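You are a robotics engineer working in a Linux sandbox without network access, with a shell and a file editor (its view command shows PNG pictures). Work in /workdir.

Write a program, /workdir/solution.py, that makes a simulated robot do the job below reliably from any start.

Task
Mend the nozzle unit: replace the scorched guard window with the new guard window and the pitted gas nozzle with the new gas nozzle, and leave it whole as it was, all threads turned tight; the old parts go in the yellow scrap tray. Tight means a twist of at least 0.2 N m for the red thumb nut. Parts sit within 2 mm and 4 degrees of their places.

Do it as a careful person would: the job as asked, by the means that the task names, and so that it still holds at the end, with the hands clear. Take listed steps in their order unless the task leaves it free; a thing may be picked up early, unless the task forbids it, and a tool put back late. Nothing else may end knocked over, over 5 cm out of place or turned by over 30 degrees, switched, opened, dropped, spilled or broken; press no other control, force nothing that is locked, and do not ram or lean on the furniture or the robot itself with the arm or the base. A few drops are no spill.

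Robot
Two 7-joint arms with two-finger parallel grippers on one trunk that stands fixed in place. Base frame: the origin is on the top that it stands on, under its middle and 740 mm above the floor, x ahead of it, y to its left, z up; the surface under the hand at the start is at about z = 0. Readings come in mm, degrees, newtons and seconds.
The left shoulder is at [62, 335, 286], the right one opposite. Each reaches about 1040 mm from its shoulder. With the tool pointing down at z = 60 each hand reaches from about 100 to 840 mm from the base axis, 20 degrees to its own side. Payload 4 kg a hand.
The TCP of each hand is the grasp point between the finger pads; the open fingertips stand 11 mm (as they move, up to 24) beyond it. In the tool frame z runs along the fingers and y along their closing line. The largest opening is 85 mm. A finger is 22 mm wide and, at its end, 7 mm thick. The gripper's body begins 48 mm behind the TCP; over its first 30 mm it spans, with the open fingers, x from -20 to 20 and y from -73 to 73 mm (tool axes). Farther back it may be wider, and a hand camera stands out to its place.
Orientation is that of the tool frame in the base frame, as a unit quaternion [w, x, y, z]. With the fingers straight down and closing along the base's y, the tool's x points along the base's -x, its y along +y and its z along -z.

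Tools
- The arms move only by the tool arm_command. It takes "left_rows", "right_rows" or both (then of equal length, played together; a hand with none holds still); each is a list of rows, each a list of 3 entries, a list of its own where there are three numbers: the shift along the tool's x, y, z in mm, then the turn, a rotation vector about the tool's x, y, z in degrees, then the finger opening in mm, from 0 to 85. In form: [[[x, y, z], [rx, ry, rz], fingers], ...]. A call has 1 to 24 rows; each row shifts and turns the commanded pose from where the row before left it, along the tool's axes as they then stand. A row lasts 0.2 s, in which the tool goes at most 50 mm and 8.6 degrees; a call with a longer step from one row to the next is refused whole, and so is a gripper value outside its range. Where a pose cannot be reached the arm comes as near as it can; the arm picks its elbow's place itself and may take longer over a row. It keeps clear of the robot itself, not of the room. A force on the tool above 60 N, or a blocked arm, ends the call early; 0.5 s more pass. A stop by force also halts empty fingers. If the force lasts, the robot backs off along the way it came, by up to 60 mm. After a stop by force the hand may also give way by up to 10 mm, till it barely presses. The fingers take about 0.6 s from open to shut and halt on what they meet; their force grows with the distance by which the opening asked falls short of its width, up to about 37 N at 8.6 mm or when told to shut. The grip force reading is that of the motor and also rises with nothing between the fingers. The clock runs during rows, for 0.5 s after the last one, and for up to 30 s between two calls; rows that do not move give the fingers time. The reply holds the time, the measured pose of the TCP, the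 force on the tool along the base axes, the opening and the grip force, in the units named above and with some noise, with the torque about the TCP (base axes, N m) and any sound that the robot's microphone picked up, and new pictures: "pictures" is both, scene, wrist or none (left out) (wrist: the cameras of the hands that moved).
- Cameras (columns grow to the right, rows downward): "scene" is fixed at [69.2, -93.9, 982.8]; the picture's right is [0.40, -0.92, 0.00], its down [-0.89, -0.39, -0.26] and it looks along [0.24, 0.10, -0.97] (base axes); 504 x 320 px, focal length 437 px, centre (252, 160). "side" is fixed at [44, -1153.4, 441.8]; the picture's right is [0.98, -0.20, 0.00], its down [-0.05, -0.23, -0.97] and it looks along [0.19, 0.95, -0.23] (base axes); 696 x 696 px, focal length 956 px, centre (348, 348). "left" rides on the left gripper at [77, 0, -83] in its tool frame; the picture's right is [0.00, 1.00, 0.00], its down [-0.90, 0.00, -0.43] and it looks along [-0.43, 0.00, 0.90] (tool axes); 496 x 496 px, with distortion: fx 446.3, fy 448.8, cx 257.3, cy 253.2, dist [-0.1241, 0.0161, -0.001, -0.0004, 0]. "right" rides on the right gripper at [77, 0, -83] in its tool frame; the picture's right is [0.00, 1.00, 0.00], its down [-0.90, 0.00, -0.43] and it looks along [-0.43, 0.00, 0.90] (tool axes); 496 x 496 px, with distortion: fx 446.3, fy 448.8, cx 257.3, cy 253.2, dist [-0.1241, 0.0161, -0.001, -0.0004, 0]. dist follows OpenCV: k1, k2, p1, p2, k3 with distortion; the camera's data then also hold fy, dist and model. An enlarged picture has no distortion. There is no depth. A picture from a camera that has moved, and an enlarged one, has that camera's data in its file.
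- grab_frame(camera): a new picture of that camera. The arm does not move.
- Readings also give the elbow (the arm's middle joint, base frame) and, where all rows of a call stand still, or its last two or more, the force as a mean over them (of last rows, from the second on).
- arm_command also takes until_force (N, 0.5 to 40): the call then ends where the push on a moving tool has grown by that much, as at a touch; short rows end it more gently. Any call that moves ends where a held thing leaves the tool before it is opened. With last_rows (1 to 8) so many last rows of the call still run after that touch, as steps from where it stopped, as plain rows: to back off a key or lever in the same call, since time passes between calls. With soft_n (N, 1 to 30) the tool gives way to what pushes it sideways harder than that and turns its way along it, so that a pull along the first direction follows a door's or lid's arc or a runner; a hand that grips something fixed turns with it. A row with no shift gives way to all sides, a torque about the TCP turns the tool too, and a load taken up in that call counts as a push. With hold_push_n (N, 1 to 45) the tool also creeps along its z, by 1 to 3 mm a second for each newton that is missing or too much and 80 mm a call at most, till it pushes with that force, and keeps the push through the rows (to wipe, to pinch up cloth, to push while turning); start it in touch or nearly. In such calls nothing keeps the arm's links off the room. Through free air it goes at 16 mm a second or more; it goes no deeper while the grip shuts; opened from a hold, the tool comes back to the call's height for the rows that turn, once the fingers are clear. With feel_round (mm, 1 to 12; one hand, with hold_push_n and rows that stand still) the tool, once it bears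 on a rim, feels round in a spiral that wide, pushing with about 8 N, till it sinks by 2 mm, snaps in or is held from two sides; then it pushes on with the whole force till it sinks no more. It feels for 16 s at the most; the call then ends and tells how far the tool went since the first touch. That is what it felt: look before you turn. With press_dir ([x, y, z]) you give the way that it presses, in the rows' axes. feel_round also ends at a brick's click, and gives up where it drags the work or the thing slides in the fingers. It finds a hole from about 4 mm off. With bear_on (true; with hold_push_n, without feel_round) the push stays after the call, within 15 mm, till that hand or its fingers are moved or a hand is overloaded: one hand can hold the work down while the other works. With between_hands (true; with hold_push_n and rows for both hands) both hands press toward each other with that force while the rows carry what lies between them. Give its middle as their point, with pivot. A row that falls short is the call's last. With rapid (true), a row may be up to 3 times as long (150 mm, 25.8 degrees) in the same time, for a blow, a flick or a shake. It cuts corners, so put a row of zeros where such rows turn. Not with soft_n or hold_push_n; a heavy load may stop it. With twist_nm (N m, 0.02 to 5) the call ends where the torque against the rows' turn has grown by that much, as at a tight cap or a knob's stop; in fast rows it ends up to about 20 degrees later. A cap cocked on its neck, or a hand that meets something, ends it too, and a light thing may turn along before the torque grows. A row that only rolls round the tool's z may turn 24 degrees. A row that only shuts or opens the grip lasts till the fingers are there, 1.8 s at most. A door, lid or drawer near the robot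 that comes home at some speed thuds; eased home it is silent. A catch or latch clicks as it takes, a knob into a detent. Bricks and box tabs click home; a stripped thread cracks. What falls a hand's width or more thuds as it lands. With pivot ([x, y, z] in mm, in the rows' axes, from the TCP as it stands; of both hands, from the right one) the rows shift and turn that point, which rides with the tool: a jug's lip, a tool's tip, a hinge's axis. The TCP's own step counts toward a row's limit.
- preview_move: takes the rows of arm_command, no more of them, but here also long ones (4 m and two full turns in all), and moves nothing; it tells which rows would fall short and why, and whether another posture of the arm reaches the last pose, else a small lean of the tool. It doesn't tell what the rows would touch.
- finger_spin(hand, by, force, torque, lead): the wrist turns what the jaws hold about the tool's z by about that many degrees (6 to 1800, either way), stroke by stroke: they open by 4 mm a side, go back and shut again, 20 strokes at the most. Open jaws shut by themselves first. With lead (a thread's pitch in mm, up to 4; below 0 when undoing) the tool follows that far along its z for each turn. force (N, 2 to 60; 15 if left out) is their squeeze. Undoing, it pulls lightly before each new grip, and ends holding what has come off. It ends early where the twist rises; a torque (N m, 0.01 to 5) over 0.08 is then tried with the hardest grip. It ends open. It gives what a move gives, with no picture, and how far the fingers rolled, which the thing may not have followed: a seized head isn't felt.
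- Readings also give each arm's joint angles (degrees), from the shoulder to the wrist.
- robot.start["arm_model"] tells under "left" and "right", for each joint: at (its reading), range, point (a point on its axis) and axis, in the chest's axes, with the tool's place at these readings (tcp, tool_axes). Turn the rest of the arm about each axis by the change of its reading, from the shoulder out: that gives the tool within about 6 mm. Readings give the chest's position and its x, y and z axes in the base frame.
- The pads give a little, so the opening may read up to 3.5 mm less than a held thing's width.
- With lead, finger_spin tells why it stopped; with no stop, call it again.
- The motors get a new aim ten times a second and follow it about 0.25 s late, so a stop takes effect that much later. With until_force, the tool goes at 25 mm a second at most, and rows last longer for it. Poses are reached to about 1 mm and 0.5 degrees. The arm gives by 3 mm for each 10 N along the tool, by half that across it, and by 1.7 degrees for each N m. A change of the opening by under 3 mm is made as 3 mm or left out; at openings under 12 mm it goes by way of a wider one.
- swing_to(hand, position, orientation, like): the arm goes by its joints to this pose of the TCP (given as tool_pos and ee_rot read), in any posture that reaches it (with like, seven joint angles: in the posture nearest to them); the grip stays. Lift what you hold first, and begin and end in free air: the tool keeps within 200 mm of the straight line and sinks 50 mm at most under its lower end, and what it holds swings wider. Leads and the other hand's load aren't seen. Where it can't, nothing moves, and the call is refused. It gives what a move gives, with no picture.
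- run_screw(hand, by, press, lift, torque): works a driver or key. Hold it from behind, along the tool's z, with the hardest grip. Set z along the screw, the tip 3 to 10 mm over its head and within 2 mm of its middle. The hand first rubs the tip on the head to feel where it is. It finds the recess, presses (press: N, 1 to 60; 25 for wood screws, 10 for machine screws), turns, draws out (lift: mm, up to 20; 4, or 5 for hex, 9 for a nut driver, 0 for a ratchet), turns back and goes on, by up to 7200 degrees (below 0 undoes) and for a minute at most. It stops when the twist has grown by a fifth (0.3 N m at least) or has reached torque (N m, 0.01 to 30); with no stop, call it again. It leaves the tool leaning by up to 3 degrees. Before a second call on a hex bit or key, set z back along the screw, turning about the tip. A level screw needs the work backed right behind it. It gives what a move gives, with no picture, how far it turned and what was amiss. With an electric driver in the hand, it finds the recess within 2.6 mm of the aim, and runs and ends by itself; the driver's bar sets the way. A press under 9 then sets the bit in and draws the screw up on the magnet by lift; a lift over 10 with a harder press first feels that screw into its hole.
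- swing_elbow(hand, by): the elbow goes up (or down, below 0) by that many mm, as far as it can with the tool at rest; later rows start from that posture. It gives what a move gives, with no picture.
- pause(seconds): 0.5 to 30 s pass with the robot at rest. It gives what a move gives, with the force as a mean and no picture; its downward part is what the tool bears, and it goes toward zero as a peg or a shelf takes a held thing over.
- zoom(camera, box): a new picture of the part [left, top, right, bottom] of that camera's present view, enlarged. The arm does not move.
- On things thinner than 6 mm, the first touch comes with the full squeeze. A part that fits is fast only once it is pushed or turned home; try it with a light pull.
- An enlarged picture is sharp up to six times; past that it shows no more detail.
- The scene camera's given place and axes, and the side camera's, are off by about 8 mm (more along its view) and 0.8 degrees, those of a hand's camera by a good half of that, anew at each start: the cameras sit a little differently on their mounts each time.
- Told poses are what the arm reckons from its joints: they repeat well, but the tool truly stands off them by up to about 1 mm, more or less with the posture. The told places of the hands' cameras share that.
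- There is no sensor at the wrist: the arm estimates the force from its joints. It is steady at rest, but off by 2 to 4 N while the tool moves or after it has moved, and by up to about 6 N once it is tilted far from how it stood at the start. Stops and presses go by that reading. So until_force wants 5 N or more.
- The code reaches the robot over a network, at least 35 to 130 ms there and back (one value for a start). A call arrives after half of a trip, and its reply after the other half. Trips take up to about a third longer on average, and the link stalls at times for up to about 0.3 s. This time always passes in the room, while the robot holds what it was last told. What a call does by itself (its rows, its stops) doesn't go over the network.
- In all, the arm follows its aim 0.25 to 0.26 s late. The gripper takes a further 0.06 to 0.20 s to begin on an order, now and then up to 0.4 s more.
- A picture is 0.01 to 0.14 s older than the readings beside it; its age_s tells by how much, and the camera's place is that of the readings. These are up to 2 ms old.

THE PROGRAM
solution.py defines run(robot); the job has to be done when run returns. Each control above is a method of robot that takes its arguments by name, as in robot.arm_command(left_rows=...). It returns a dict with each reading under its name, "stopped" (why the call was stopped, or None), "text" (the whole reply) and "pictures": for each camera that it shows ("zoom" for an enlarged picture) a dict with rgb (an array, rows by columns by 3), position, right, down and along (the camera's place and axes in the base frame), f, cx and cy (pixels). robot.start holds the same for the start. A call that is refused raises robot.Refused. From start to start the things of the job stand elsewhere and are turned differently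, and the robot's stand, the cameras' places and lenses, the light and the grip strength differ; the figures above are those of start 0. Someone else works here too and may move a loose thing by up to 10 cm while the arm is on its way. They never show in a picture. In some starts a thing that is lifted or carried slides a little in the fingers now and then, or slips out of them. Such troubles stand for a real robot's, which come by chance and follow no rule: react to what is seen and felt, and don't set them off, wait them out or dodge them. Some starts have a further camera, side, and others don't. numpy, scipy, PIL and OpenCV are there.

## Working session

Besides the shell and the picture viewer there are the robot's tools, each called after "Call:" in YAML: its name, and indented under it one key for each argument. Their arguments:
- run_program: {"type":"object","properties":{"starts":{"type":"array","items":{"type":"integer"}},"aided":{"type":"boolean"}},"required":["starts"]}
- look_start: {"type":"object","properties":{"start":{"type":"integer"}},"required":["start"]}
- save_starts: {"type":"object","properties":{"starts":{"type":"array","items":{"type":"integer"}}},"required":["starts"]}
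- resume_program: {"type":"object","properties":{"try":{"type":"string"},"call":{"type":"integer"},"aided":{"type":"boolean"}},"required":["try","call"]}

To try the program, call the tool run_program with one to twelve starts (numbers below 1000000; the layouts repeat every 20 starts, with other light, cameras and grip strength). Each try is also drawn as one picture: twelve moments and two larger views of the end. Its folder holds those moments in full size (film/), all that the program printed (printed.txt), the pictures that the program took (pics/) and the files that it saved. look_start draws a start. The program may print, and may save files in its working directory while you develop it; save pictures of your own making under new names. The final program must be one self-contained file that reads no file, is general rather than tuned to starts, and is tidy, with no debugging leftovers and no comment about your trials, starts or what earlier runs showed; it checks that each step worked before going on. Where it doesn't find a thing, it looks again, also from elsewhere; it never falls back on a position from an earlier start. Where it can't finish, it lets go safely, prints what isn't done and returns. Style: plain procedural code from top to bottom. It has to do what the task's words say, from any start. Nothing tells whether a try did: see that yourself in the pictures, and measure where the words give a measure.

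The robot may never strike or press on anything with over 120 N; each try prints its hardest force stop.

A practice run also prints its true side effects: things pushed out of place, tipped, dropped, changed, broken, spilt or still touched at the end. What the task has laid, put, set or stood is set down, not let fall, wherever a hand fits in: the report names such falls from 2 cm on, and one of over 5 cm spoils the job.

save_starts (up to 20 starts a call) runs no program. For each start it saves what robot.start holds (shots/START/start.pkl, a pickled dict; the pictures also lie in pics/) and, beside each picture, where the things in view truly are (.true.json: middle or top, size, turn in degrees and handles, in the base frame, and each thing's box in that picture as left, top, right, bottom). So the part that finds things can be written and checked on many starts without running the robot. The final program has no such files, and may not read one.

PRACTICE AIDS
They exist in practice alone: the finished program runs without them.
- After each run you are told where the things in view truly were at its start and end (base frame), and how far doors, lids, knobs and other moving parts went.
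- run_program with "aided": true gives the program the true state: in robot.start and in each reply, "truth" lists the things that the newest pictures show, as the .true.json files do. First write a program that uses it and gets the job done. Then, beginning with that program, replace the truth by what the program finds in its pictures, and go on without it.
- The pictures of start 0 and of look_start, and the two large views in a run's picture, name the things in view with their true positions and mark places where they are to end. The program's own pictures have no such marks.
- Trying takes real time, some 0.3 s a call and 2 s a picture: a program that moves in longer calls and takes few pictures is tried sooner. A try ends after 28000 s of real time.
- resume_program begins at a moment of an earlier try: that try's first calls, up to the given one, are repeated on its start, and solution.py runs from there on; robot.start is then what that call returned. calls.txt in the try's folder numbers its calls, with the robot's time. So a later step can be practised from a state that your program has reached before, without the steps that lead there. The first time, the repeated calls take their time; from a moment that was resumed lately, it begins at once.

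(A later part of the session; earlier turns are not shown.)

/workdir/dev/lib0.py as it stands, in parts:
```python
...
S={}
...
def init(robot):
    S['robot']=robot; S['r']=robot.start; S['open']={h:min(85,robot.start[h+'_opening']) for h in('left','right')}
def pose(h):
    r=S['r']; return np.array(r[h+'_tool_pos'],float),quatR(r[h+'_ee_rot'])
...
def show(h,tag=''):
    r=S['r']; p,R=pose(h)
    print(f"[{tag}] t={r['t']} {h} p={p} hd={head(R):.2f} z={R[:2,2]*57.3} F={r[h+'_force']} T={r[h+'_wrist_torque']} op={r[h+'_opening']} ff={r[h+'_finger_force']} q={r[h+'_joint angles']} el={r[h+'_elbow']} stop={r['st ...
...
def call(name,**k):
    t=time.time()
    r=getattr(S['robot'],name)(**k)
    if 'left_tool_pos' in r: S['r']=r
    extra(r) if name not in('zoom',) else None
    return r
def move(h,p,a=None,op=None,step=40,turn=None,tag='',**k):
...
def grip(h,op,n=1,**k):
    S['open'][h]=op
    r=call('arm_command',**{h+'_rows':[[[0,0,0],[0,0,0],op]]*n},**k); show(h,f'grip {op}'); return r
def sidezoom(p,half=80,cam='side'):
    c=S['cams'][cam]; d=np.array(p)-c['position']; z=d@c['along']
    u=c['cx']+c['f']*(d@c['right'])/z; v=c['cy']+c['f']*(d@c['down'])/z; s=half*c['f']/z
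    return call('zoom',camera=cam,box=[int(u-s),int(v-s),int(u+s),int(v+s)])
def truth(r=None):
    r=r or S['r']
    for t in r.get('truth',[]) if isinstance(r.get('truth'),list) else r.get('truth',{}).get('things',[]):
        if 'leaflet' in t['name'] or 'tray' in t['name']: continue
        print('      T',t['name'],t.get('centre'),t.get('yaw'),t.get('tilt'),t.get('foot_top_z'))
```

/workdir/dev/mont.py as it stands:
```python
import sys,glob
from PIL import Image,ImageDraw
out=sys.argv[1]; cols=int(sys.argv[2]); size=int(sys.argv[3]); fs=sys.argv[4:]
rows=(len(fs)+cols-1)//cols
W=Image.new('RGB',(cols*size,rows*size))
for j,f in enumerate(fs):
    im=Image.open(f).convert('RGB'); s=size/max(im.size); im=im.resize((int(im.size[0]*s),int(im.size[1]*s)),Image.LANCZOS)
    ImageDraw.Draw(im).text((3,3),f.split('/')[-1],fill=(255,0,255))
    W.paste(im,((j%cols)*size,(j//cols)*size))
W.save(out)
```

View /workdir/dev/a.png

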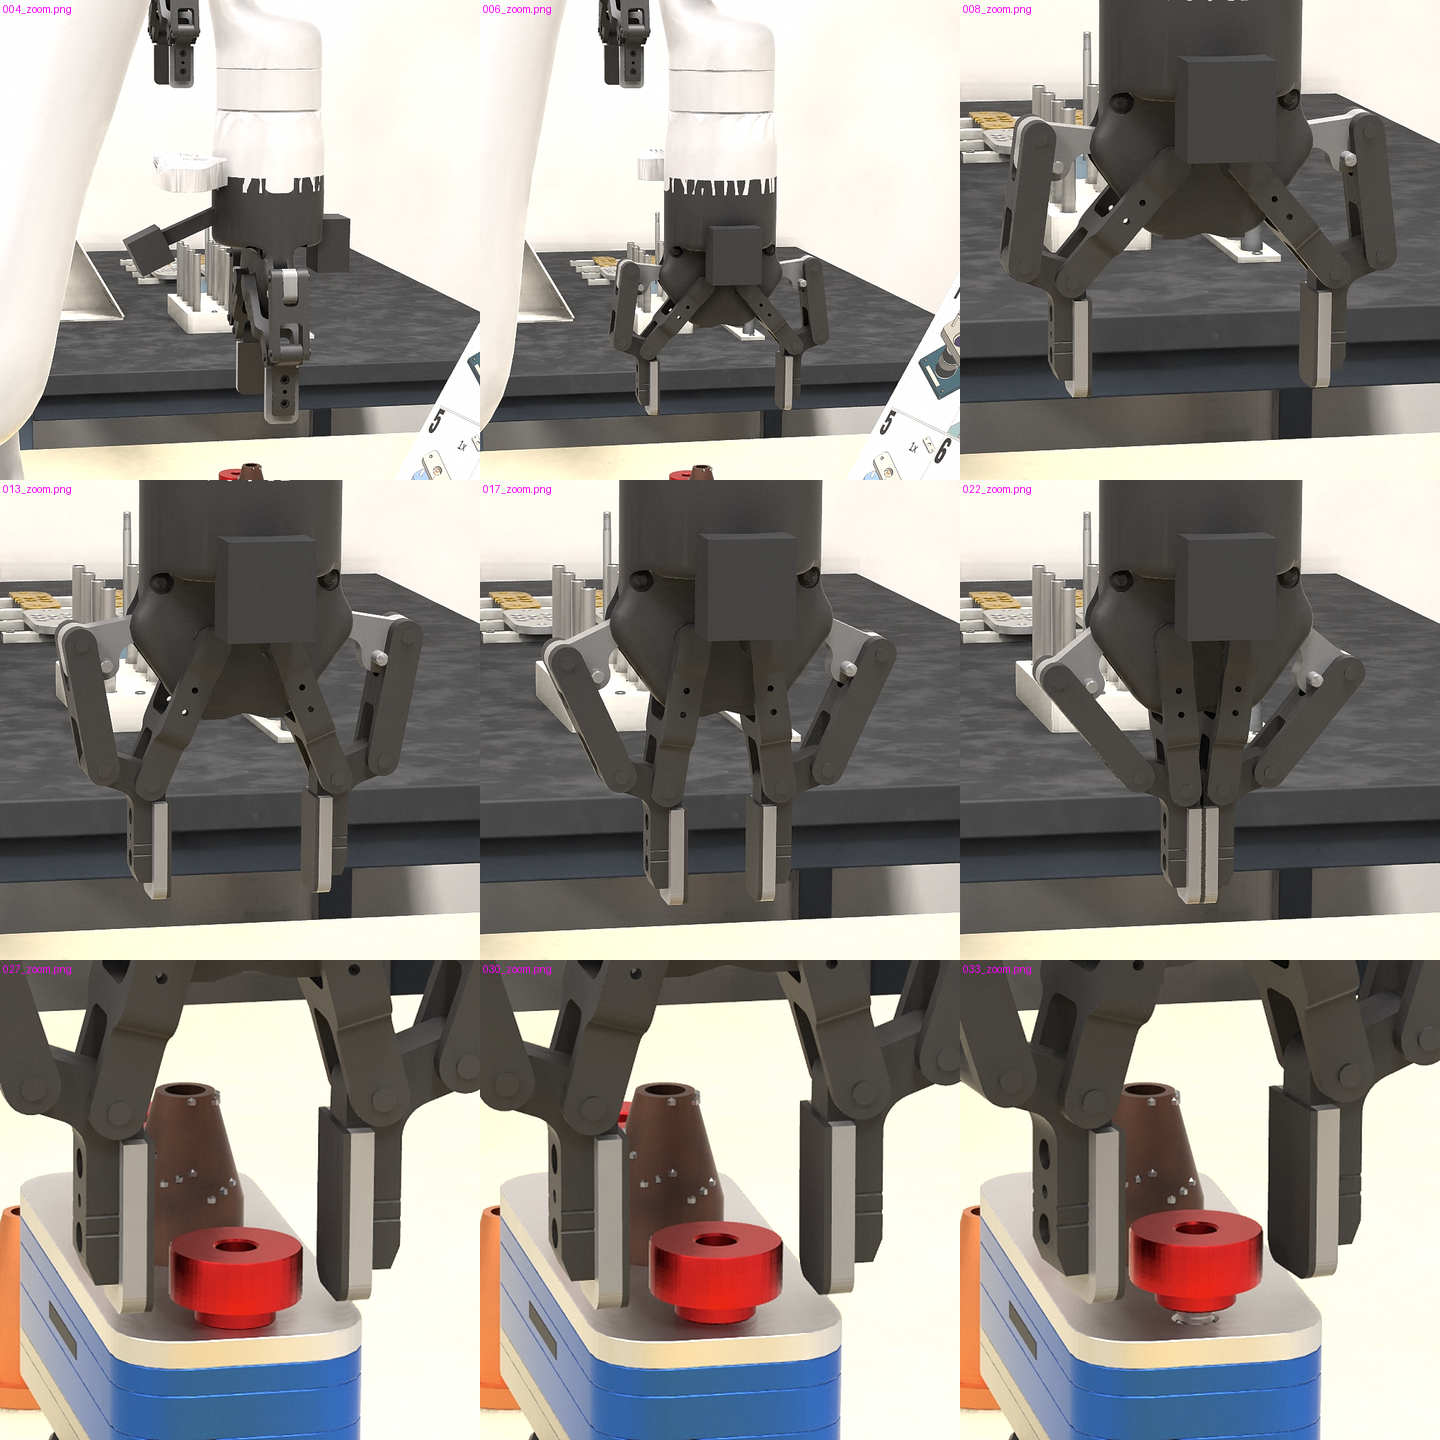

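View /workdir/dev/b.png

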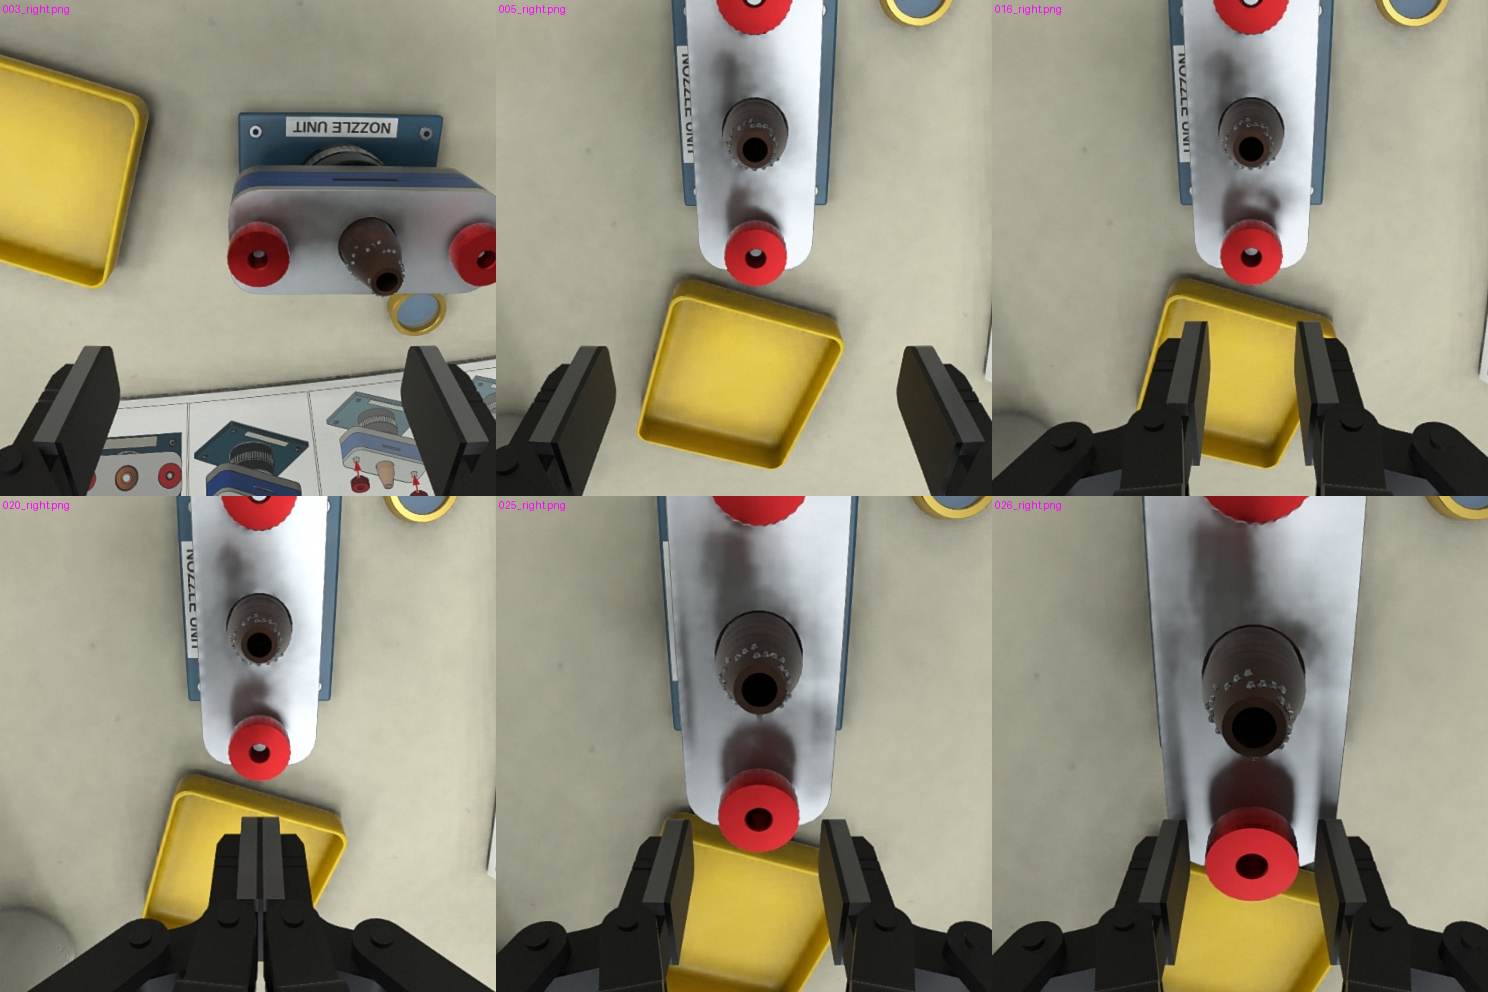

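```bash
cd /workdir; cat > dev/e2.py <<'E'
SIDE={'position':np.array([44.,-1153.4,441.8]),'right':np.array([0.9804,-0.1972,0.]),'down':np.array([-0.0461,-0.2294,-0.9722]),'along':np.array([0.1917,0.9532,-0.2339]),'f':956.1,'cx':348.,'cy':348.}
def rows(h,rs,tag='',**k):
    r=call('arm_command',**{h+'_rows':[[[float(x) for x in a],[float(x) for x in b],float(c)] for a,b,c in rs]},**k); show(h,tag); return r
def run(robot):
    init(robot); S['cams']={'side':SIDE}
    h='right'; A=np.array
    t0=time.time()
    r=call('finger_spin',hand=h,by=-1800,force=25,lead=-1.25); show(h,'spin'); truth(r)
    S['open'][h]=0 if r['right_opening']<30 else 40
    r=sidezoom([285,-72,120],50); truth(r)
    if r['truth'] and S['open'][h]>0:
        r=call('finger_spin',hand=h,by=-1800,force=25,lead=-1.25); show(h,'spin'); truth(r)
        S['open'][h]=0 if r['right_opening']<30 else 40
    print('real',time.time()-t0)
    p,R=pose(h)
    r=move(h,p+[0,0,25],step=10,pictures='wrist'); truth(r)
    r=sidezoom([285,-72,120],50)
    move(h,A([285,-72,200.]),0); move(h,A([200,-72,200.]),90); move(h,A([200,-72,200.]),180)
    move(h,A([170,-100,40.]),180)
    r=move(h,A([170,-100,20.]),180,step=4,until_force=6,pictures='wrist'); truth(r)
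    grip(h,40); r=rows(h,[[[0,0,-40],[0,0,0],40]]*2,pictures='wrist'); truth(r)
    # small steps
    for i in range(8): rows(h,[[[0.25,0,0],[0,0,0],40]],'small x')
    for i in range(8): rows(h,[[[0,0,-0.25],[0,0,0],40]],'small z')
    for i in range(6): rows(h,[[[0,-0.25,0],[0,0,0.2],40]],'small y')
    # touch off
    for op in (54,27):
        move(h,A([190,-20,30.]),180,op=op)
        rows(h,[[[0,0,2],[0,0,0],op]]*8,'touch',until_force=6)
        rows(h,[[[0,0,0],[0,0,0],op]]*2,'still')
        rows(h,[[[0,0,2],[0,0,0],op]],'deeper')
        rows(h,[[[0,0,-10],[0,0,0],op]],'up')
    print('real',time.time()-t0)
    move(h,A([190,-20,200.]),180,op=40)
    move(h,A([285,32,200.]),180)
    move(h,A([285,32,125.]),180)
    for k in range(9):
        grip(h,15)
        rows(h,[[[0,0,-1.25*20/360],[0,0,-20],15]]*14,'undo',twist_nm=2) if False else None
        break
    print('real',time.time()-t0)
E
cat dev/lib0.py dev/e2.py > solution.py
```

```text
(no output)
```

Call:
resume_program:
  try: "003_start0"
  call: 29
  aided: true

```text
start 0: the program ran to its end; ended at 254 s after 48 calls; force stops 0; side effects: retainer nut is still touched; picture: runs/004_start0/film.png
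truly, at the start (base frame, mm): new guard window middle [378.0, 48.0, 7.0], turned -26.0 degrees; cross jet block middle [285.0, -20.0, 79.0], turned -90.0 degrees; new gas nozzle middle [287.0, 184.0, 24.0], turned -98.0 degrees; nozzle retainer middle [285.0, -20.0, 95.0], turned -90.0 degrees; red thumb nut middle [285.0, 32.0, 106.0], turned -90.0 degrees; red thumb nut middle [285.0, -72.0, 106.0], turned -90.0 degrees; pitted gas nozzle middle [285.0, -20.0, 110.0], turned -90.0 degrees; yellow scrap tray top [267.0, -229.0, 4.0], turned -108.0 degrees; nozzle unit leaflet middle [548.0, -19.0, 133.0], turned -82.0 degrees; yellow scrap tray middle [267.0, -229.0, 15.0], turned -108.0 degrees
truly, at the end (base frame, mm): new guard window middle [378.0, 48.0, 7.0], turned -26.0 degrees; cross jet block middle [285.0, -20.0, 79.0], turned -90.0 degrees; new gas nozzle middle [287.0, 184.0, 24.0], turned -98.0 degrees; nozzle retainer middle [285.0, -20.0, 95.0], turned -90.0 degrees; red thumb nut middle [285.0, 32.0, 106.0], turned -90.0 degrees; red thumb nut middle [170.0, -99.0, 8.0], turned 0.0 degrees; pitted gas nozzle middle [285.0, -20.0, 110.0], turned -90.0 degrees; yellow scrap tray top [267.0, -229.0, 4.0], turned -108.0 degrees; nozzle unit leaflet middle [548.0, -19.0, 133.0], turned -82.0 degrees; yellow scrap tray middle [267.0, -229.0, 15.0], turned -108.0 degrees
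es on the row's line, as far along as the tool got
[touch] t=246.2 right p=[189.5 -19.2  23.7] hd=-179.77 z=[0.23 0.12] F=[0.8, 1.3, 2.2] T=[-0.21, 0.06, 0.08] op=27.3 ff=0.0 q=[25.3, 58.0, -66.0, 125.9, 73.9, 53.9, 41.2] el=[383.9, -187.0, 514.0] stop=stopped in row 5 (right hand): the force on the tool changed by as much as was asked; the commanded pose now lies on the row's line, as far along as the tool got
   TEXT: right joints allow a turn about the tool's z of: [350.0, -140.0]
[still] t=247.1 right p=[189.7 -19.4  23.7] hd=-179.77 z=[0.23 0.12] F=[0.7, 1.2, 2.1] T=[-0.22, 0.07, 0.09] op=27.3 ff=0.1 q=[25.3, 58.0, -66.0, 126.0, 73.9, 53.8, 41.2] el=[383.9, -187.0, 514.0] stop=None
   TEXT: right joints allow a turn about the tool's z of: [350.0, -140.0]
[deeper] t=247.9 right p=[189.7 -19.2  23.6] hd=-179.77 z=[0.23 0.12] F=[0.7, 0.8, 7.0] T=[-0.26, 0.11, 0.09] op=27.5 ff=1.1 q=[25.3, 58.0, -65.9, 125.9, 73.9, 53.9, 41.3] el=[383.9, -187.0, 514.0] stop=None
   TEXT: right joints allow a turn about the tool's z of: [350.0, -140.0]
[up] t=248.7 right p=[189.8 -20.4  31.1] hd=-179.77 z=[0.11 0.  ] F=[0.3, 0.7, -0.2] T=[-0.11, -0.1, 0.01] op=27.3 ff=0.0 q=[24.6, 57.1, -66.9, 125.8, 72.2, 54.3, 42.4] el=[381.9, -193.1, 519.0] stop=None
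real 146.12458181381226
   TEXT: right joints allow a turn about the tool's z of: [280.0, -140.0]
[] t=250.3 right p=[189.9 -19.1 200.9] hd=-179.77 z=[0.23 0.23] F=[1.4, 1.2, 1.0] T=[-0.19, 0.11, 0.06] op=40.5 ff=0.1 q=[12.1, 42.5, -89.6, 113.6, 45.3, 72.5, 61.9] el=[336.0, -283.0, 600.1] stop=None
      err [-0.1  0.9  0.9]
   TEXT: right joints allow a turn about the tool's z of: [360.0, -120.0]
[] t=251.6 right p=[286.4  31.2 198.4] hd=179.65 z=[-0.46 -0.34] F=[1.2, 1.8, 1.1] T=[-0.3, 0.09, 0.11] op=40.5 ff=0.0 q=[13.5, 50.4, -83.1, 97.7, 50.5, 79.9, 74.7] el=[374.0, -266.0, 559.1] stop=None
      err [ 1.4 -0.8 -1.6]
   TEXT: right joints allow a turn about the tool's z of: [350.0, -120.0]
[] t=252.6 right p=[284.3  32.1 124.9] hd=-179.77 z=[ 0.12 -0.34] F=[0.4, 0.0, 1.3] T=[0.0, -0.03, 0.01] op=40.5 ff=0.0 q=[15.9, 56.0, -77.5, 104.1, 58.3, 72.4, 69.2] el=[395.1, -245.0, 525.9] stop=None
      err [-0.7  0.1 -0.1]
   TEXT: right joints allow a turn about the tool's z of: [350.0, -120.0]
[grip 15] t=253.7 right p=[284.5  32.  126. ] hd=-179.77 z=[-0.    0.23] F=[1.2, -1.2, 2.8] T=[-0.09, 0.01, 0.03] op=27.3 ff=36.8 q=[15.3, 55.9, -77.9, 104.4, 58.3, 71.9, 69.3] el=[395.0, -249.0, 527.0] stop=None
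real 150.6991686820984
```

```bash
cd /workdir; d=$(ls -d runs/* | tail -1); echo $d; grep -v "joints allow" $d/printed.txt | cut -c1-230 | grep -v "T \(new\|cross\|nozzle\|pitted\)" | sed 's/ q=\[.*el=\[[^]]*\]//'; ls $d/pics | grep png
```

```text
runs/004_start0
   TEXT: fingers rolled: -720.0 | strokes: 5
[spin] t=187.8 right p=[285.5 -72.1 131.1] hd=-80.02 z=[-0.59  0.19] F=[0.8, 1.2, 0.7] T=[-0.15, -0.01, 0.0] op=41.1 ff=0.0 stop=None
      T red thumb nut [285.0, 32.0, 106.0] -90.0 0 [98.0, 114.0]
      T red thumb nut [285.0, -72.0, 112.0] -80.0 0 [104.0, 120.0]
      T red thumb nut [285.0, 32.0, 106.0] -90.0 0 [98.0, 114.0]
      T red thumb nut [285.0, -72.0, 112.0] -80.0 0 [104.0, 120.0]
   TEXT: fingers rolled: -180.0 | strokes: 2 | stopped: it has come off its thread and is still held
[spin] t=206.9 right p=[285.4 -72.  136.9] hd=-80.02 z=[-0.73  0.02] F=[1.0, 0.9, 0.9] T=[-0.27, -0.02, 0.09] op=27.3 ff=36.8 stop=it has come off its threa
      T red thumb nut [285.0, 32.0, 106.0] -90.0 0 [98.0, 114.0]
      T red thumb nut [285.0, -72.0, 118.0] 100.0 1 [109.0, 126.0]
real 94.73612809181213
[] t=208.1 right p=[285.2 -72.6 161.8] hd=-80.02 z=[-0.73  0.02] F=[1.7, 0.3, 1.3] T=[-0.18, 0.2, -0.07] op=27.3 ff=37.1 stop=None
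      err [-0.2 -0.6 -0.1]
      T red thumb nut [285.0, 32.0, 106.0] -90.0 0 [98.0, 114.0]
      T red thumb nut [285.0, -73.0, 143.0] 100.0 1 [135.0, 151.0]
[] t=209.9 right p=[283.2 -72.7 175.6] hd=-51.80 z=[-0.36  0.05] F=[1.6, 2.1, 1.7] T=[-0.38, 0.11, 0.17] op=27.3 ff=37.0 stop=None
      err [ -1.8  -0.7 -24.4]
[] t=210.6 right p=[281.7 -72.  175.7] hd=-51.34 z=[-0.41 -0.06] F=[1.8, 1.0, 1.0] T=[-0.21, 0.2, 0.03] op=27.3 ff=37.1 stop=None
      err [ 81.7   0.  -24.3]
[] t=214.6 right p=[200.4 -71.8 199.7] hd=-179.89 z=[0.34 0.34] F=[1.5, 1.3, 1.1] T=[-0.22, 0.17, 0.12] op=27.3 ff=36.9 stop=None
      err [ 0.4  0.2 -0.3]
[] t=216.2 right p=[ 169.1 -101.4   39.4] hd=179.89 z=[ 0.11 -0.34] F=[1.1, 1.4, 0.9] T=[-0.25, -0.07, 0.13] op=27.3 ff=36.9 stop=None
      err [-0.9 -1.4 -0.6]
[] t=217.8 right p=[170.5 -99.6  27.1] hd=179.77 z=[-0.34  0.  ] F=[0.6, 0.9, 3.1] T=[-0.11, -0.05, 0.09] op=27.3 ff=36.4 stop=stopped in row 5 (right hand):
      err [0.5 0.4 7.1]
      T red thumb nut [285.0, 32.0, 106.0] -90.0 0 [98.0, 114.0]
      T red thumb nut [170.0, -99.0, 8.0] 0.0 0 [0.0, 16.0]
[grip 40] t=218.8 right p=[170.5 -99.6  27. ] hd=179.77 z=[-0.34  0.  ] F=[0.7, 0.7, 2.4] T=[-0.11, -0.04, 0.09] op=40.5 ff=0.1 stop=None
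[] t=219.8 right p=[ 170.1 -100.8  107.2] hd=179.77 z=[-0.11  0.23] F=[2.0, 1.6, 1.3] T=[-0.25, 0.28, -0.05] op=40.5 ff=0.0 stop=None
      T red thumb nut [285.0, 32.0, 106.0] -90.0 0 [98.0, 114.0]
      T red thumb nut [170.0, -99.0, 8.0] 0.0 0 [0.0, 16.0]
[small x] t=220.6 right p=[ 169.9 -100.5  106.8] hd=179.77 z=[-0.23  0.  ] F=[1.7, 1.4, 1.7] T=[-0.17, 0.26, 0.0] op=40.5 ff=0.1 stop=None
[small x] t=221.4 right p=[ 170.  -100.6  106.8] hd=179.77 z=[-0.23  0.  ] F=[1.8, 1.4, 1.7] T=[-0.19, 0.26, -0.01] op=40.5 ff=0.1 stop=None
[small x] t=222.1 right p=[ 170.  -100.6  106.8] hd=179.77 z=[-0.23  0.  ] F=[1.8, 1.5, 1.6] T=[-0.19, 0.25, 0.0] op=40.5 ff=0.2 stop=None
[small x] t=222.9 right p=[ 170.  -100.6  106.8] hd=179.77 z=[-0.23  0.  ] F=[1.7, 1.4, 1.7] T=[-0.18, 0.24, -0.01] op=40.5 ff=0.0 stop=None
[small x] t=223.7 right p=[ 170.  -100.6  106.8] hd=179.77 z=[-0.23  0.  ] F=[1.9, 1.3, 1.7] T=[-0.17, 0.27, -0.01] op=40.5 ff=0.1 stop=None
[small x] t=224.7 right p=[ 169.5 -100.   106.9] hd=179.77 z=[-0.23  0.  ] F=[1.3, 1.0, 2.1] T=[-0.11, 0.17, 0.14] op=40.5 ff=0.0 stop=None
[small x] t=225.5 right p=[169.4 -99.9 106.8] hd=179.77 z=[-0.23  0.12] F=[1.2, 1.0, 2.1] T=[-0.11, 0.16, 0.12] op=40.5 ff=0.1 stop=None
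[small x] t=226.3 right p=[ 169.4 -100.   106.9] hd=179.77 z=[-0.23  0.12] F=[1.3, 1.0, 2.1] T=[-0.12, 0.19, 0.12] op=40.5 ff=0.0 stop=None
[small z] t=227.0 right p=[169.4 -99.9 106.9] hd=179.77 z=[-0.23  0.12] F=[1.3, 1.2, 2.2] T=[-0.15, 0.18, 0.11] op=40.5 ff=0.0 stop=None
[small z] t=227.8 right p=[ 169.4 -100.   106.9] hd=179.77 z=[-0.23  0.12] F=[1.3, 1.0, 2.2] T=[-0.13, 0.18, 0.14] op=40.5 ff=0.1 stop=None
[small z] t=228.6 right p=[ 168.6 -100.3  107.4] hd=179.77 z=[-0.23  0.  ] F=[0.0, 1.6, 1.6] T=[-0.25, -0.13, 0.05] op=40.5 ff=0.1 stop=None
[small z] t=229.4 right p=[ 168.6 -100.2  107.4] hd=179.77 z=[-0.23  0.  ] F=[0.0, 1.7, 1.5] T=[-0.27, -0.14, 0.04] op=40.5 ff=0.0 stop=None
[small z] t=230.2 right p=[ 168.6 -100.2  108.2] hd=179.77 z=[-0.23  0.12] F=[1.0, 1.6, 1.5] T=[-0.26, 0.06, 0.01] op=40.5 ff=0.1 stop=None
[small z] t=230.9 right p=[ 168.6 -100.1  108.1] hd=179.77 z=[-0.23  0.  ] F=[0.9, 1.4, 1.3] T=[-0.22, 0.08, 0.03] op=40.5 ff=0.0 stop=None
[small z] t=231.7 right p=[ 168.6 -100.1  108.1] hd=179.77 z=[-0.23  0.12] F=[0.9, 1.5, 1.3] T=[-0.26, 0.05, 0.01] op=40.5 ff=0.0 stop=None
[small z] t=232.5 right p=[ 168.6 -100.1  108.1] hd=179.77 z=[-0.23  0.12] F=[0.7, 1.4, 1.5] T=[-0.23, 0.03, 0.02] op=40.5 ff=0.1 stop=None
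[small y] t=233.3 right p=[ 168.6 -100.1  108.1] hd=179.77 z=[-0.23  0.12] F=[0.8, 1.4, 1.4] T=[-0.24, 0.04, 0.03] op=40.5 ff=0.1 stop=None
[small y] t=234.1 right p=[ 168.6 -100.1  108.1] hd=179.77 z=[-0.23  0.12] F=[0.8, 1.5, 1.4] T=[-0.26, 0.05, 0.02] op=40.5 ff=0.1 stop=None
[small y] t=234.8 right p=[ 168.6 -100.2  108.1] hd=179.31 z=[-0.34  0.  ] F=[0.5, 1.4, 1.4] T=[-0.18, -0.07, 0.01] op=40.5 ff=0.0 stop=None
[small y] t=235.6 right p=[ 169.  -101.4  108. ] hd=179.31 z=[-0.34  0.12] F=[0.7, 1.9, 1.8] T=[-0.33, 0.04, 0.06] op=40.5 ff=0.1 stop=None
[small y] t=236.4 right p=[ 169.  -101.3  107.9] hd=178.85 z=[-0.34  0.  ] F=[0.8, 1.4, 1.1] T=[-0.26, 0.04, 0.1] op=40.5 ff=0.0 stop=None
[small y] t=237.2 right p=[ 169.  -101.3  108. ] hd=178.85 z=[-0.34  0.  ] F=[0.7, 1.5, 0.9] T=[-0.27, 0.0, 0.1] op=40.5 ff=0.1 stop=None
[] t=238.5 right p=[190.2 -20.3  30. ] hd=179.77 z=[ 0.11 -0.  ] F=[0.9, 1.1, 1.8] T=[-0.12, 0.02, 0.11] op=54.3 ff=0.1 stop=None
      err [ 0.2 -0.3  0. ]
[touch] t=240.7 right p=[190.3 -19.3  20.1] hd=179.66 z=[ 0.11 -0.  ] F=[1.0, 1.8, 2.2] T=[-0.23, 0.13, 0.08] op=54.3 ff=0.6 stop=stopped in row 8 (right han
[still] t=241.7 right p=[190.5 -20.6  20.2] hd=179.66 z=[0.23 0.11] F=[0.9, 2.0, 0.9] T=[-0.3, 0.13, 0.07] op=54.3 ff=0.1 stop=None
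[deeper] t=242.5 right p=[190.5 -20.4  20. ] hd=179.66 z=[ 0.23 -0.  ] F=[0.9, 1.7, 5.6] T=[-0.42, 0.17, 0.06] op=54.3 ff=0.6 stop=None
[up] t=243.2 right p=[190.4 -20.5  28.3] hd=179.66 z=[0.23 0.11] F=[-0.3, 2.0, -0.8] T=[-0.18, -0.13, 0.01] op=54.3 ff=0.1 stop=None
[] t=244.5 right p=[190.3 -19.5  29.1] hd=-179.77 z=[0.23 0.12] F=[0.8, 1.0, 0.4] T=[-0.02, 0.04, -0.01] op=27.3 ff=0.1 stop=None
      err [ 0.3  0.5 -0.9]
[touch] t=246.2 right p=[189.5 -19.2  23.7] hd=-179.77 z=[0.23 0.12] F=[0.8, 1.3, 2.2] T=[-0.21, 0.06, 0.08] op=27.3 ff=0.0 stop=stopped in row 5 (right hand
[still] t=247.1 right p=[189.7 -19.4  23.7] hd=-179.77 z=[0.23 0.12] F=[0.7, 1.2, 2.1] T=[-0.22, 0.07, 0.09] op=27.3 ff=0.1 stop=None
[deeper] t=247.9 right p=[189.7 -19.2  23.6] hd=-179.77 z=[0.23 0.12] F=[0.7, 0.8, 7.0] T=[-0.26, 0.11, 0.09] op=27.5 ff=1.1 stop=None
[up] t=248.7 right p=[189.8 -20.4  31.1] hd=-179.77 z=[0.11 0.  ] F=[0.3, 0.7, -0.2] T=[-0.11, -0.1, 0.01] op=27.3 ff=0.0 stop=None
real 146.12458181381226
[] t=250.3 right p=[189.9 -19.1 200.9] hd=-179.77 z=[0.23 0.23] F=[1.4, 1.2, 1.0] T=[-0.19, 0.11, 0.06] op=40.5 ff=0.1 stop=None
      err [-0.1  0.9  0.9]
[] t=251.6 right p=[286.4  31.2 198.4] hd=179.65 z=[-0.46 -0.34] F=[1.2, 1.8, 1.1] T=[-0.3, 0.09, 0.11] op=40.5 ff=0.0 stop=None
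      err [ 1.4 -0.8 -1.6]
[] t=252.6 right p=[284.3  32.1 124.9] hd=-179.77 z=[ 0.12 -0.34] F=[0.4, 0.0, 1.3] T=[0.0, -0.03, 0.01] op=40.5 ff=0.0 stop=None
      err [-0.7  0.1 -0.1]
[grip 15] t=253.7 right p=[284.5  32.  126. ] hd=-179.77 z=[-0.    0.23] F=[1.2, -1.2, 2.8] T=[-0.09, 0.01, 0.03] op=27.3 ff=36.8 stop=None
real 150.6991686820984
035_zoom.png
038_zoom.png
041_right.png
042_zoom.png
047_right.png
050_right.png
```

```bash
cd /workdir; P=runs/004_start0/pics; python3 dev/mont.py dev/a.png 3 480 $P/038_zoom.png $P/042_zoom.png $P/041_right.png $P/047_right.png $P/050_right.png; cat runs/004_start0/calls.txt | tail -52 | tr '\n' ';'; grep -n "short\|reach" runs/004_start0/printed.txt | cut -c1-400
```

```text
26 48.0 s finger_spin;27 48.0 s zoom;28 117.3 s finger_spin;29 117.4 s zoom;30 187.8 s finger_spin;31 187.8 s zoom;32 206.9 s finger_spin;33 208.1 s arm_command;34 208.2 s zoom;35 209.9 s arm_command;36 210.6 s arm_command;37 214.6 s arm_command;38 216.2 s arm_command;39 217.8 s arm_command;40 218.8 s arm_command;41 219.8 s arm_command;42 220.6 s arm_command;43 221.4 s arm_command;44 222.1 s arm_command;45 222.9 s arm_command;46 223.7 s arm_command;47 224.7 s arm_command;48 225.5 s arm_command;49 226.3 s arm_command;50 227.0 s arm_command;51 227.8 s arm_command;52 228.6 s arm_command;53 229.4 s arm_command;54 230.2 s arm_command;55 230.9 s arm_command;56 231.7 s arm_command;57 232.5 s arm_command;58 233.3 s arm_command;59 234.1 s arm_command;60 234.8 s arm_command;61 235.6 s arm_command;62 236.4 s arm_command;63 237.2 s arm_command;64 238.5 s arm_command;65 240.7 s arm_command;66 241.7 s arm_command;67 242.5 s arm_command;68 243.2 s arm_command;69 244.5 s arm_command;70 246.2 s arm_command;71 247.1 s arm_command;72 247.9 s arm_command;73 248.7 s arm_command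;74 250.3 s arm_command;75 251.6 s arm_command;76 252.6 s arm_command;77 253.7 s arm_command;37:   TEXT: right hand out of reach, approached as far as the arm can: row 5 (row 5: joint 6, 7 at its end (1 is at the shoulder); short by 4.0 mm and 7.0 degrees) | right joints allow a turn about the tool's z of: [360.0, 0.0]
40:   TEXT: right hand out of reach, approached as far as the arm can: row 1 (row 1: joint 6, 7 at its end (1 is at the shoulder); short by 4.0 mm and 8.0 degrees) | right joints allow a turn about the tool's z of: [360.0, 0.0]
```

View /workdir/dev/a.png

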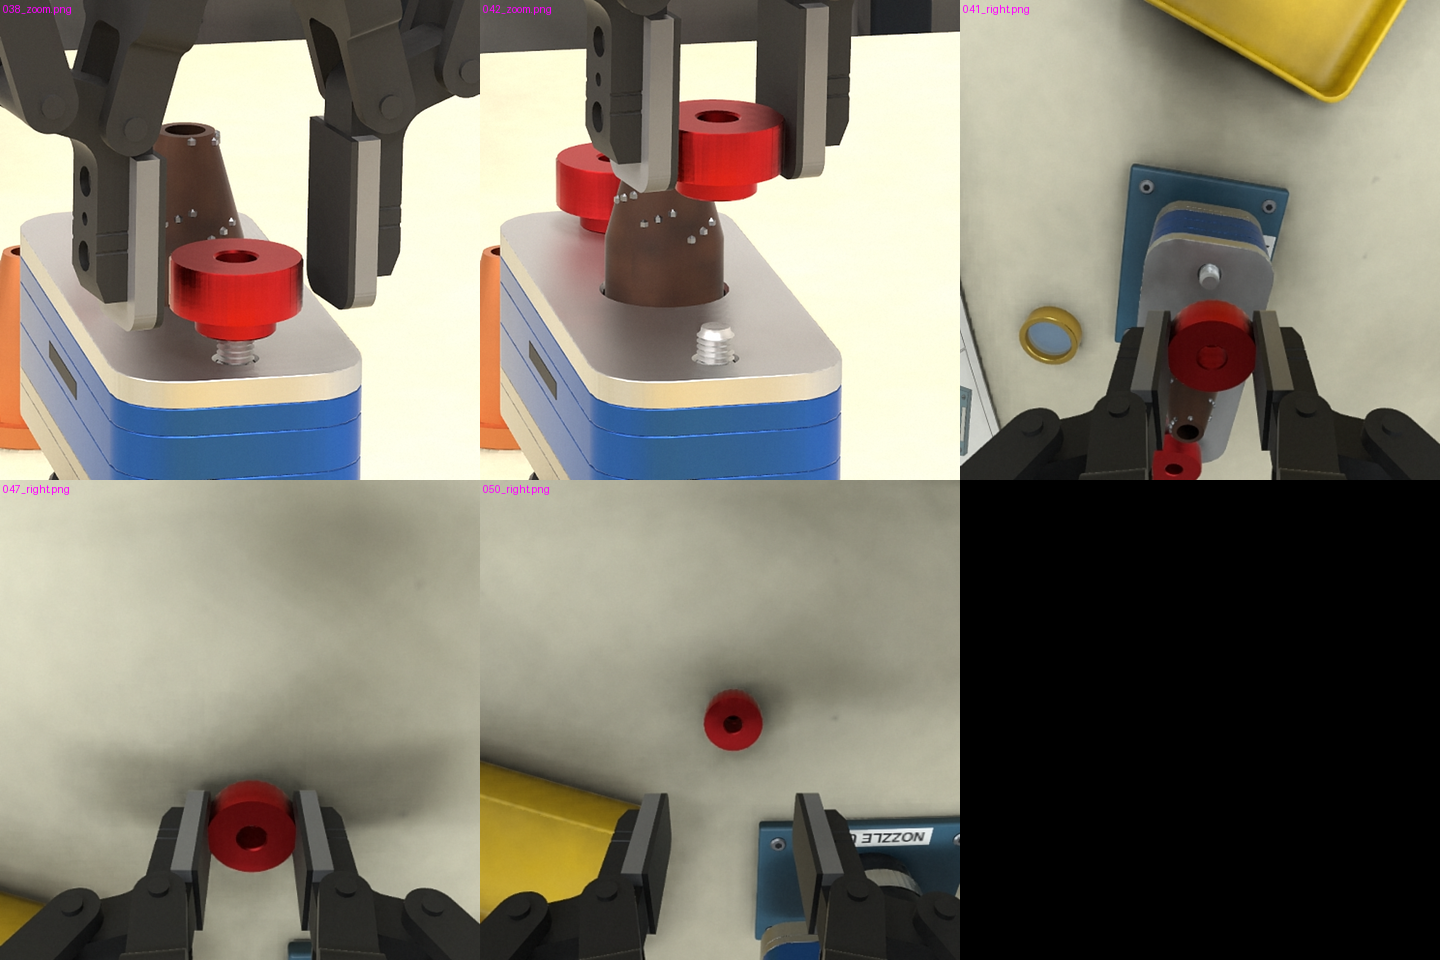

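```bash
cd /workdir; cat > dev/lib1.py <<'E'
import numpy as np, pickle, time
from scipy.spatial.transform import Rotation as Rot
np.set_printoptions(precision=2,suppress=True,linewidth=200)
A=lambda *x: np.array(x,float)
S={}
def quatR(q): return Rot.from_quat([q[1],q[2],q[3],q[0]]).as_matrix()
def down(a,t=0):
    a=np.radians(a); return np.array([[np.cos(a),np.sin(a),0],[np.sin(a),-np.cos(a),0],[0,0,-1.]])@Rot.from_euler('y',t,degrees=True).as_matrix()
def head(R): return np.degrees(np.arctan2(R[1,0],R[0,0]))
def pose(h):
    r=S['r']; return np.array(r[h+'_tool_pos'],float),quatR(r[h+'_ee_rot'])
def init(robot):
    S['robot']=robot; S['r']=robot.start; S['t0']=time.time(); S['log']=[]
    for h,y in(('left',330),('right',-330)):
        p,R=pose(h); az=np.degrees(np.arctan2(p[1]-y,p[0]-60)); j7=robot.start[h+'_joint angles'][6]
        g=az+(j7 if h=='right' else -j7)
        a=head(R); a+=360*round((g-a)/360)
        S[h]=dict(p=p,R=R,a=a,op=min(85,robot.start[h+'_opening']))
def show(h,tag=''):
    r=S['r']; p,R=pose(h)
    print(f"[{tag}] t={r['t']} {h[0]} p={p} e={p-S[h]['p']} hd={head(R):.1f} F={r[h+'_force']} Tz={r[h+'_wrist_torque'][2]} op={r[h+'_opening']} ff={r[h+'_finger_force']} j7={r[h+'_joint angles'][6]}",'STOP' if r['stopped'] else '')
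def extra(r):
    L=[l for l in r['text'].split('\n') if not l.startswith(('left_','right_','chest','t:')) and 'joints allow' not in l]
    if L: print('   TEXT:',' | '.join(L)[:300])
def call(name,**k):
    r=getattr(S['robot'],name)(**k)
    if 'left_tool_pos' in r: S['r']=r
    if name not in('zoom','grab_frame'): extra(r)
    return r
def send(h,way,tag='',**k):
    H=S[h]; p,R=H['p'],H['R']; p0=p; rows=[]
    for q,a,op in way:
        Q=down(a); rv=Rot.from_matrix(R.T@Q).as_rotvec(degrees=True)
        if np.linalg.norm(rv[:2])<0.02: rv[:2]=0
        rows.append([[float(x) for x in R.T@(q-p)],[float(x) for x in rv],float(op)]); p,R=q,Q
    for i in range(0,len(rows),24):
        r=call('arm_command',**{h+'_rows':rows[i:i+24]},**k)
        if r['stopped']: break
    H.update(p=p,R=R,a=a,op=op)
    m,M=pose(h)
    if r['stopped'] or 'hold_push_n' in k:
        H['p']=A(p[0],p[1],m[2]) if np.linalg.norm((m-p)[:2])<2 else m
        d=(head(M)-a+180)%360-180
        if abs(d)>2:
            d=(head(M)-a)%360 if way[0][1]>a else -((a-head(M))%360)
            H['a']=a+d; H['R']=down(H['a'])
    show(h,tag); return r
def move(h,p,a=None,op=None,step=45,tag='',**k):
    H=S[h]; a=H['a'] if a is None else a; op=H['op'] if op is None else op
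    n=int(max(1,np.ceil(np.linalg.norm(p-H['p'])/step),np.ceil(abs(a-H['a'])/8.4)))
    r=send(h,[(H['p']+(p-H['p'])*i/n,H['a']+(a-H['a'])*i/n,op) for i in range(1,n+1)],tag,**k)
    if not k and not r['stopped']: H['p']=H['p']+0.25*(pose(h)[0]-H['p'])
    return r
def grip(h,op):
    H=S[h]; return send(h,[(H['p'],H['a'],op)],f'grip {op}')
def turn_way(h,a1,dz,op,rate=23.5):
    H=S[h]; n=int(np.ceil(abs(a1-H['a'])/rate))
    return [(H['p']+A(0,0,dz*i/n),H['a']+(a1-H['a'])*i/n,op) for i in range(1,n+1)]
def tip(op): return 24.2-57.15*(1-np.sqrt(1-((op/2-6)/57.15)**2))
SIDE={'position':np.array([44.,-1153.4,441.8]),'right':np.array([0.9804,-0.1972,0.]),'down':np.array([-0.0461,-0.2294,-0.9722]),'along':np.array([0.1917,0.9532,-0.2339]),'f':956.1,'cx':348.,'cy':348.}
def sidezoom(p,half=80,cam='side'):
    c=S['robot'].start['pictures'].get(cam) or SIDE; d=np.array(p)-c['position']; z=d@c['along']
    u=c['cx']+c['f']*(d@c['right'])/z; v=c['cy']+c['f']*(d@c['down'])/z; s=half*c['f']/z
    return call('zoom',camera=cam,box=[int(u-s),int(v-s),int(u+s),int(v+s)])
def truth(r=None,only=''):
    r=r or S['r']
    for t in r.get('truth',[]):
        if only in t['name'] and 'centre' in t and 'leaflet' not in t['name']: print('      T',t['name'],t.get('centre'),t.get('yaw'),t.get('tilt'),t.get('foot_top_z'))
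def snap(h,tag,only='zzz'):
    r=call('grab_frame',camera=h); truth(r,only)
    S['log'].append(dict(tag=tag,hand=h,pic=r['pictures'][h],truth=r.get('truth'),r={k:v for k,v in S['r'].items() if k not in('pictures','truth','text')}))
    return r
E
cat > dev/e3.py <<'E'
def unscrew(h,xy,a0,a1):
    move(h,A(*xy,190),a0,op=36); move(h,A(*xy,125),a0)
    tot=0
    for k in range(12):
        H=S[h]
        send(h,[(H['p'],H['a'],10)]+turn_way(h,a1,1.25*(a1-a0)/360,10),'undo'); tot+=a1-a0
        if tot>1500:
            p=H['p'].copy(); m0=pose(h)[0]
            r=send(h,[(p+A(0,0,3),a1,10)],'pull'); print('   rose',pose(h)[0][2]-m0[2],tot)
            if pose(h)[0][2]-m0[2]>1.8: break
            send(h,[(p,a1,10)],'unpull')
        send(h,[(H['p'],H['a'],35)]+turn_way(h,a0,0,35),'back')
    move(h,A(*xy,170)); snap(h,'nut held','nut')
def put(h,xy,z,a,op,zc=180):
    move(h,A(*S[h]['p'][:2],zc)); move(h,A(*xy,zc),a); move(h,A(*xy,z+6))
    move(h,A(*xy,z-3),step=3,until_force=6,tag='put'); grip(h,op); move(h,A(*xy,z+90))
def pick(h,xy,z,a,op,name,zc=190):
    move(h,A(*S[h]['p'][:2],zc)); move(h,A(*xy,zc),a,op=op); move(h,A(*xy,z+70)); snap(h,'above '+name,name)
    move(h,A(*xy,z+8)); move(h,A(*xy,z),step=4,tag='at'); grip(h,0)
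def run(robot):
    init(robot); h='right'
    move('left',A(200,620,400),S['left']['a']+70)
    try:
        job(h)
    finally:
        pickle.dump(S['log'],open('log.pkl','wb')); print('real',time.time()-S['t0'])
def job(h):
    U=A(285,-20)
    for a in (180,90,0,-90):
        move(h,A(*U,220)-20*down(a)[:,0],a); snap(h,'calib')
    unscrew(h,A(285,-72),-85,195); put(h,A(170,-100),27,180,40)
    unscrew(h,A(285,32),-80,200); put(h,A(170,-40),27,180,40)
    pick(h,U,93.5+tip(54),90,68,'retainer'); move(h,A(*U,175),step=15); snap(h,'retainer held','retainer'); sidezoom([285,-20,125],70)
    put(h,A(175,100),1.5+tip(54),90,68); snap(h,'retainer down','retainer')
    pick(h,U,96+tip(26),90,44,'pitted'); move(h,A(*U,165),step=15); snap(h,'nozzle held','pitted'); sidezoom([285,-20,125],70)
    put(h,A(305,-235),14+tip(26),180,44); snap(h,'nozzle down','pitted')
    pick(h,U,72+tip(54),90,68,'block'); move(h,A(*U,150),step=15); snap(h,'block held','block'); sidezoom([285,-20,100],70)
    put(h,A(380,160),6+tip(54),90,68); snap(h,'block down','block')
    pick(h,U,67.5+tip(42),90,58,'scorched'); sidezoom([285,-20,80],50); move(h,A(*U,135),step=15); snap(h,'window held','scorched'); sidezoom([285,-20,90],50)
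    put(h,A(285,-190),10+tip(42),180,56); snap(h,'window down','scorched')
    move(h,A(285,-190,190)); move(h,A(285,-40,170),90); snap(h,'seat'); move(h,A(305,-20,170),180); snap(h,'seat')
    sidezoom([285,-20,60],70,'scene')
E
cat dev/lib1.py dev/e3.py > solution.py
```

```text
(no output)
```

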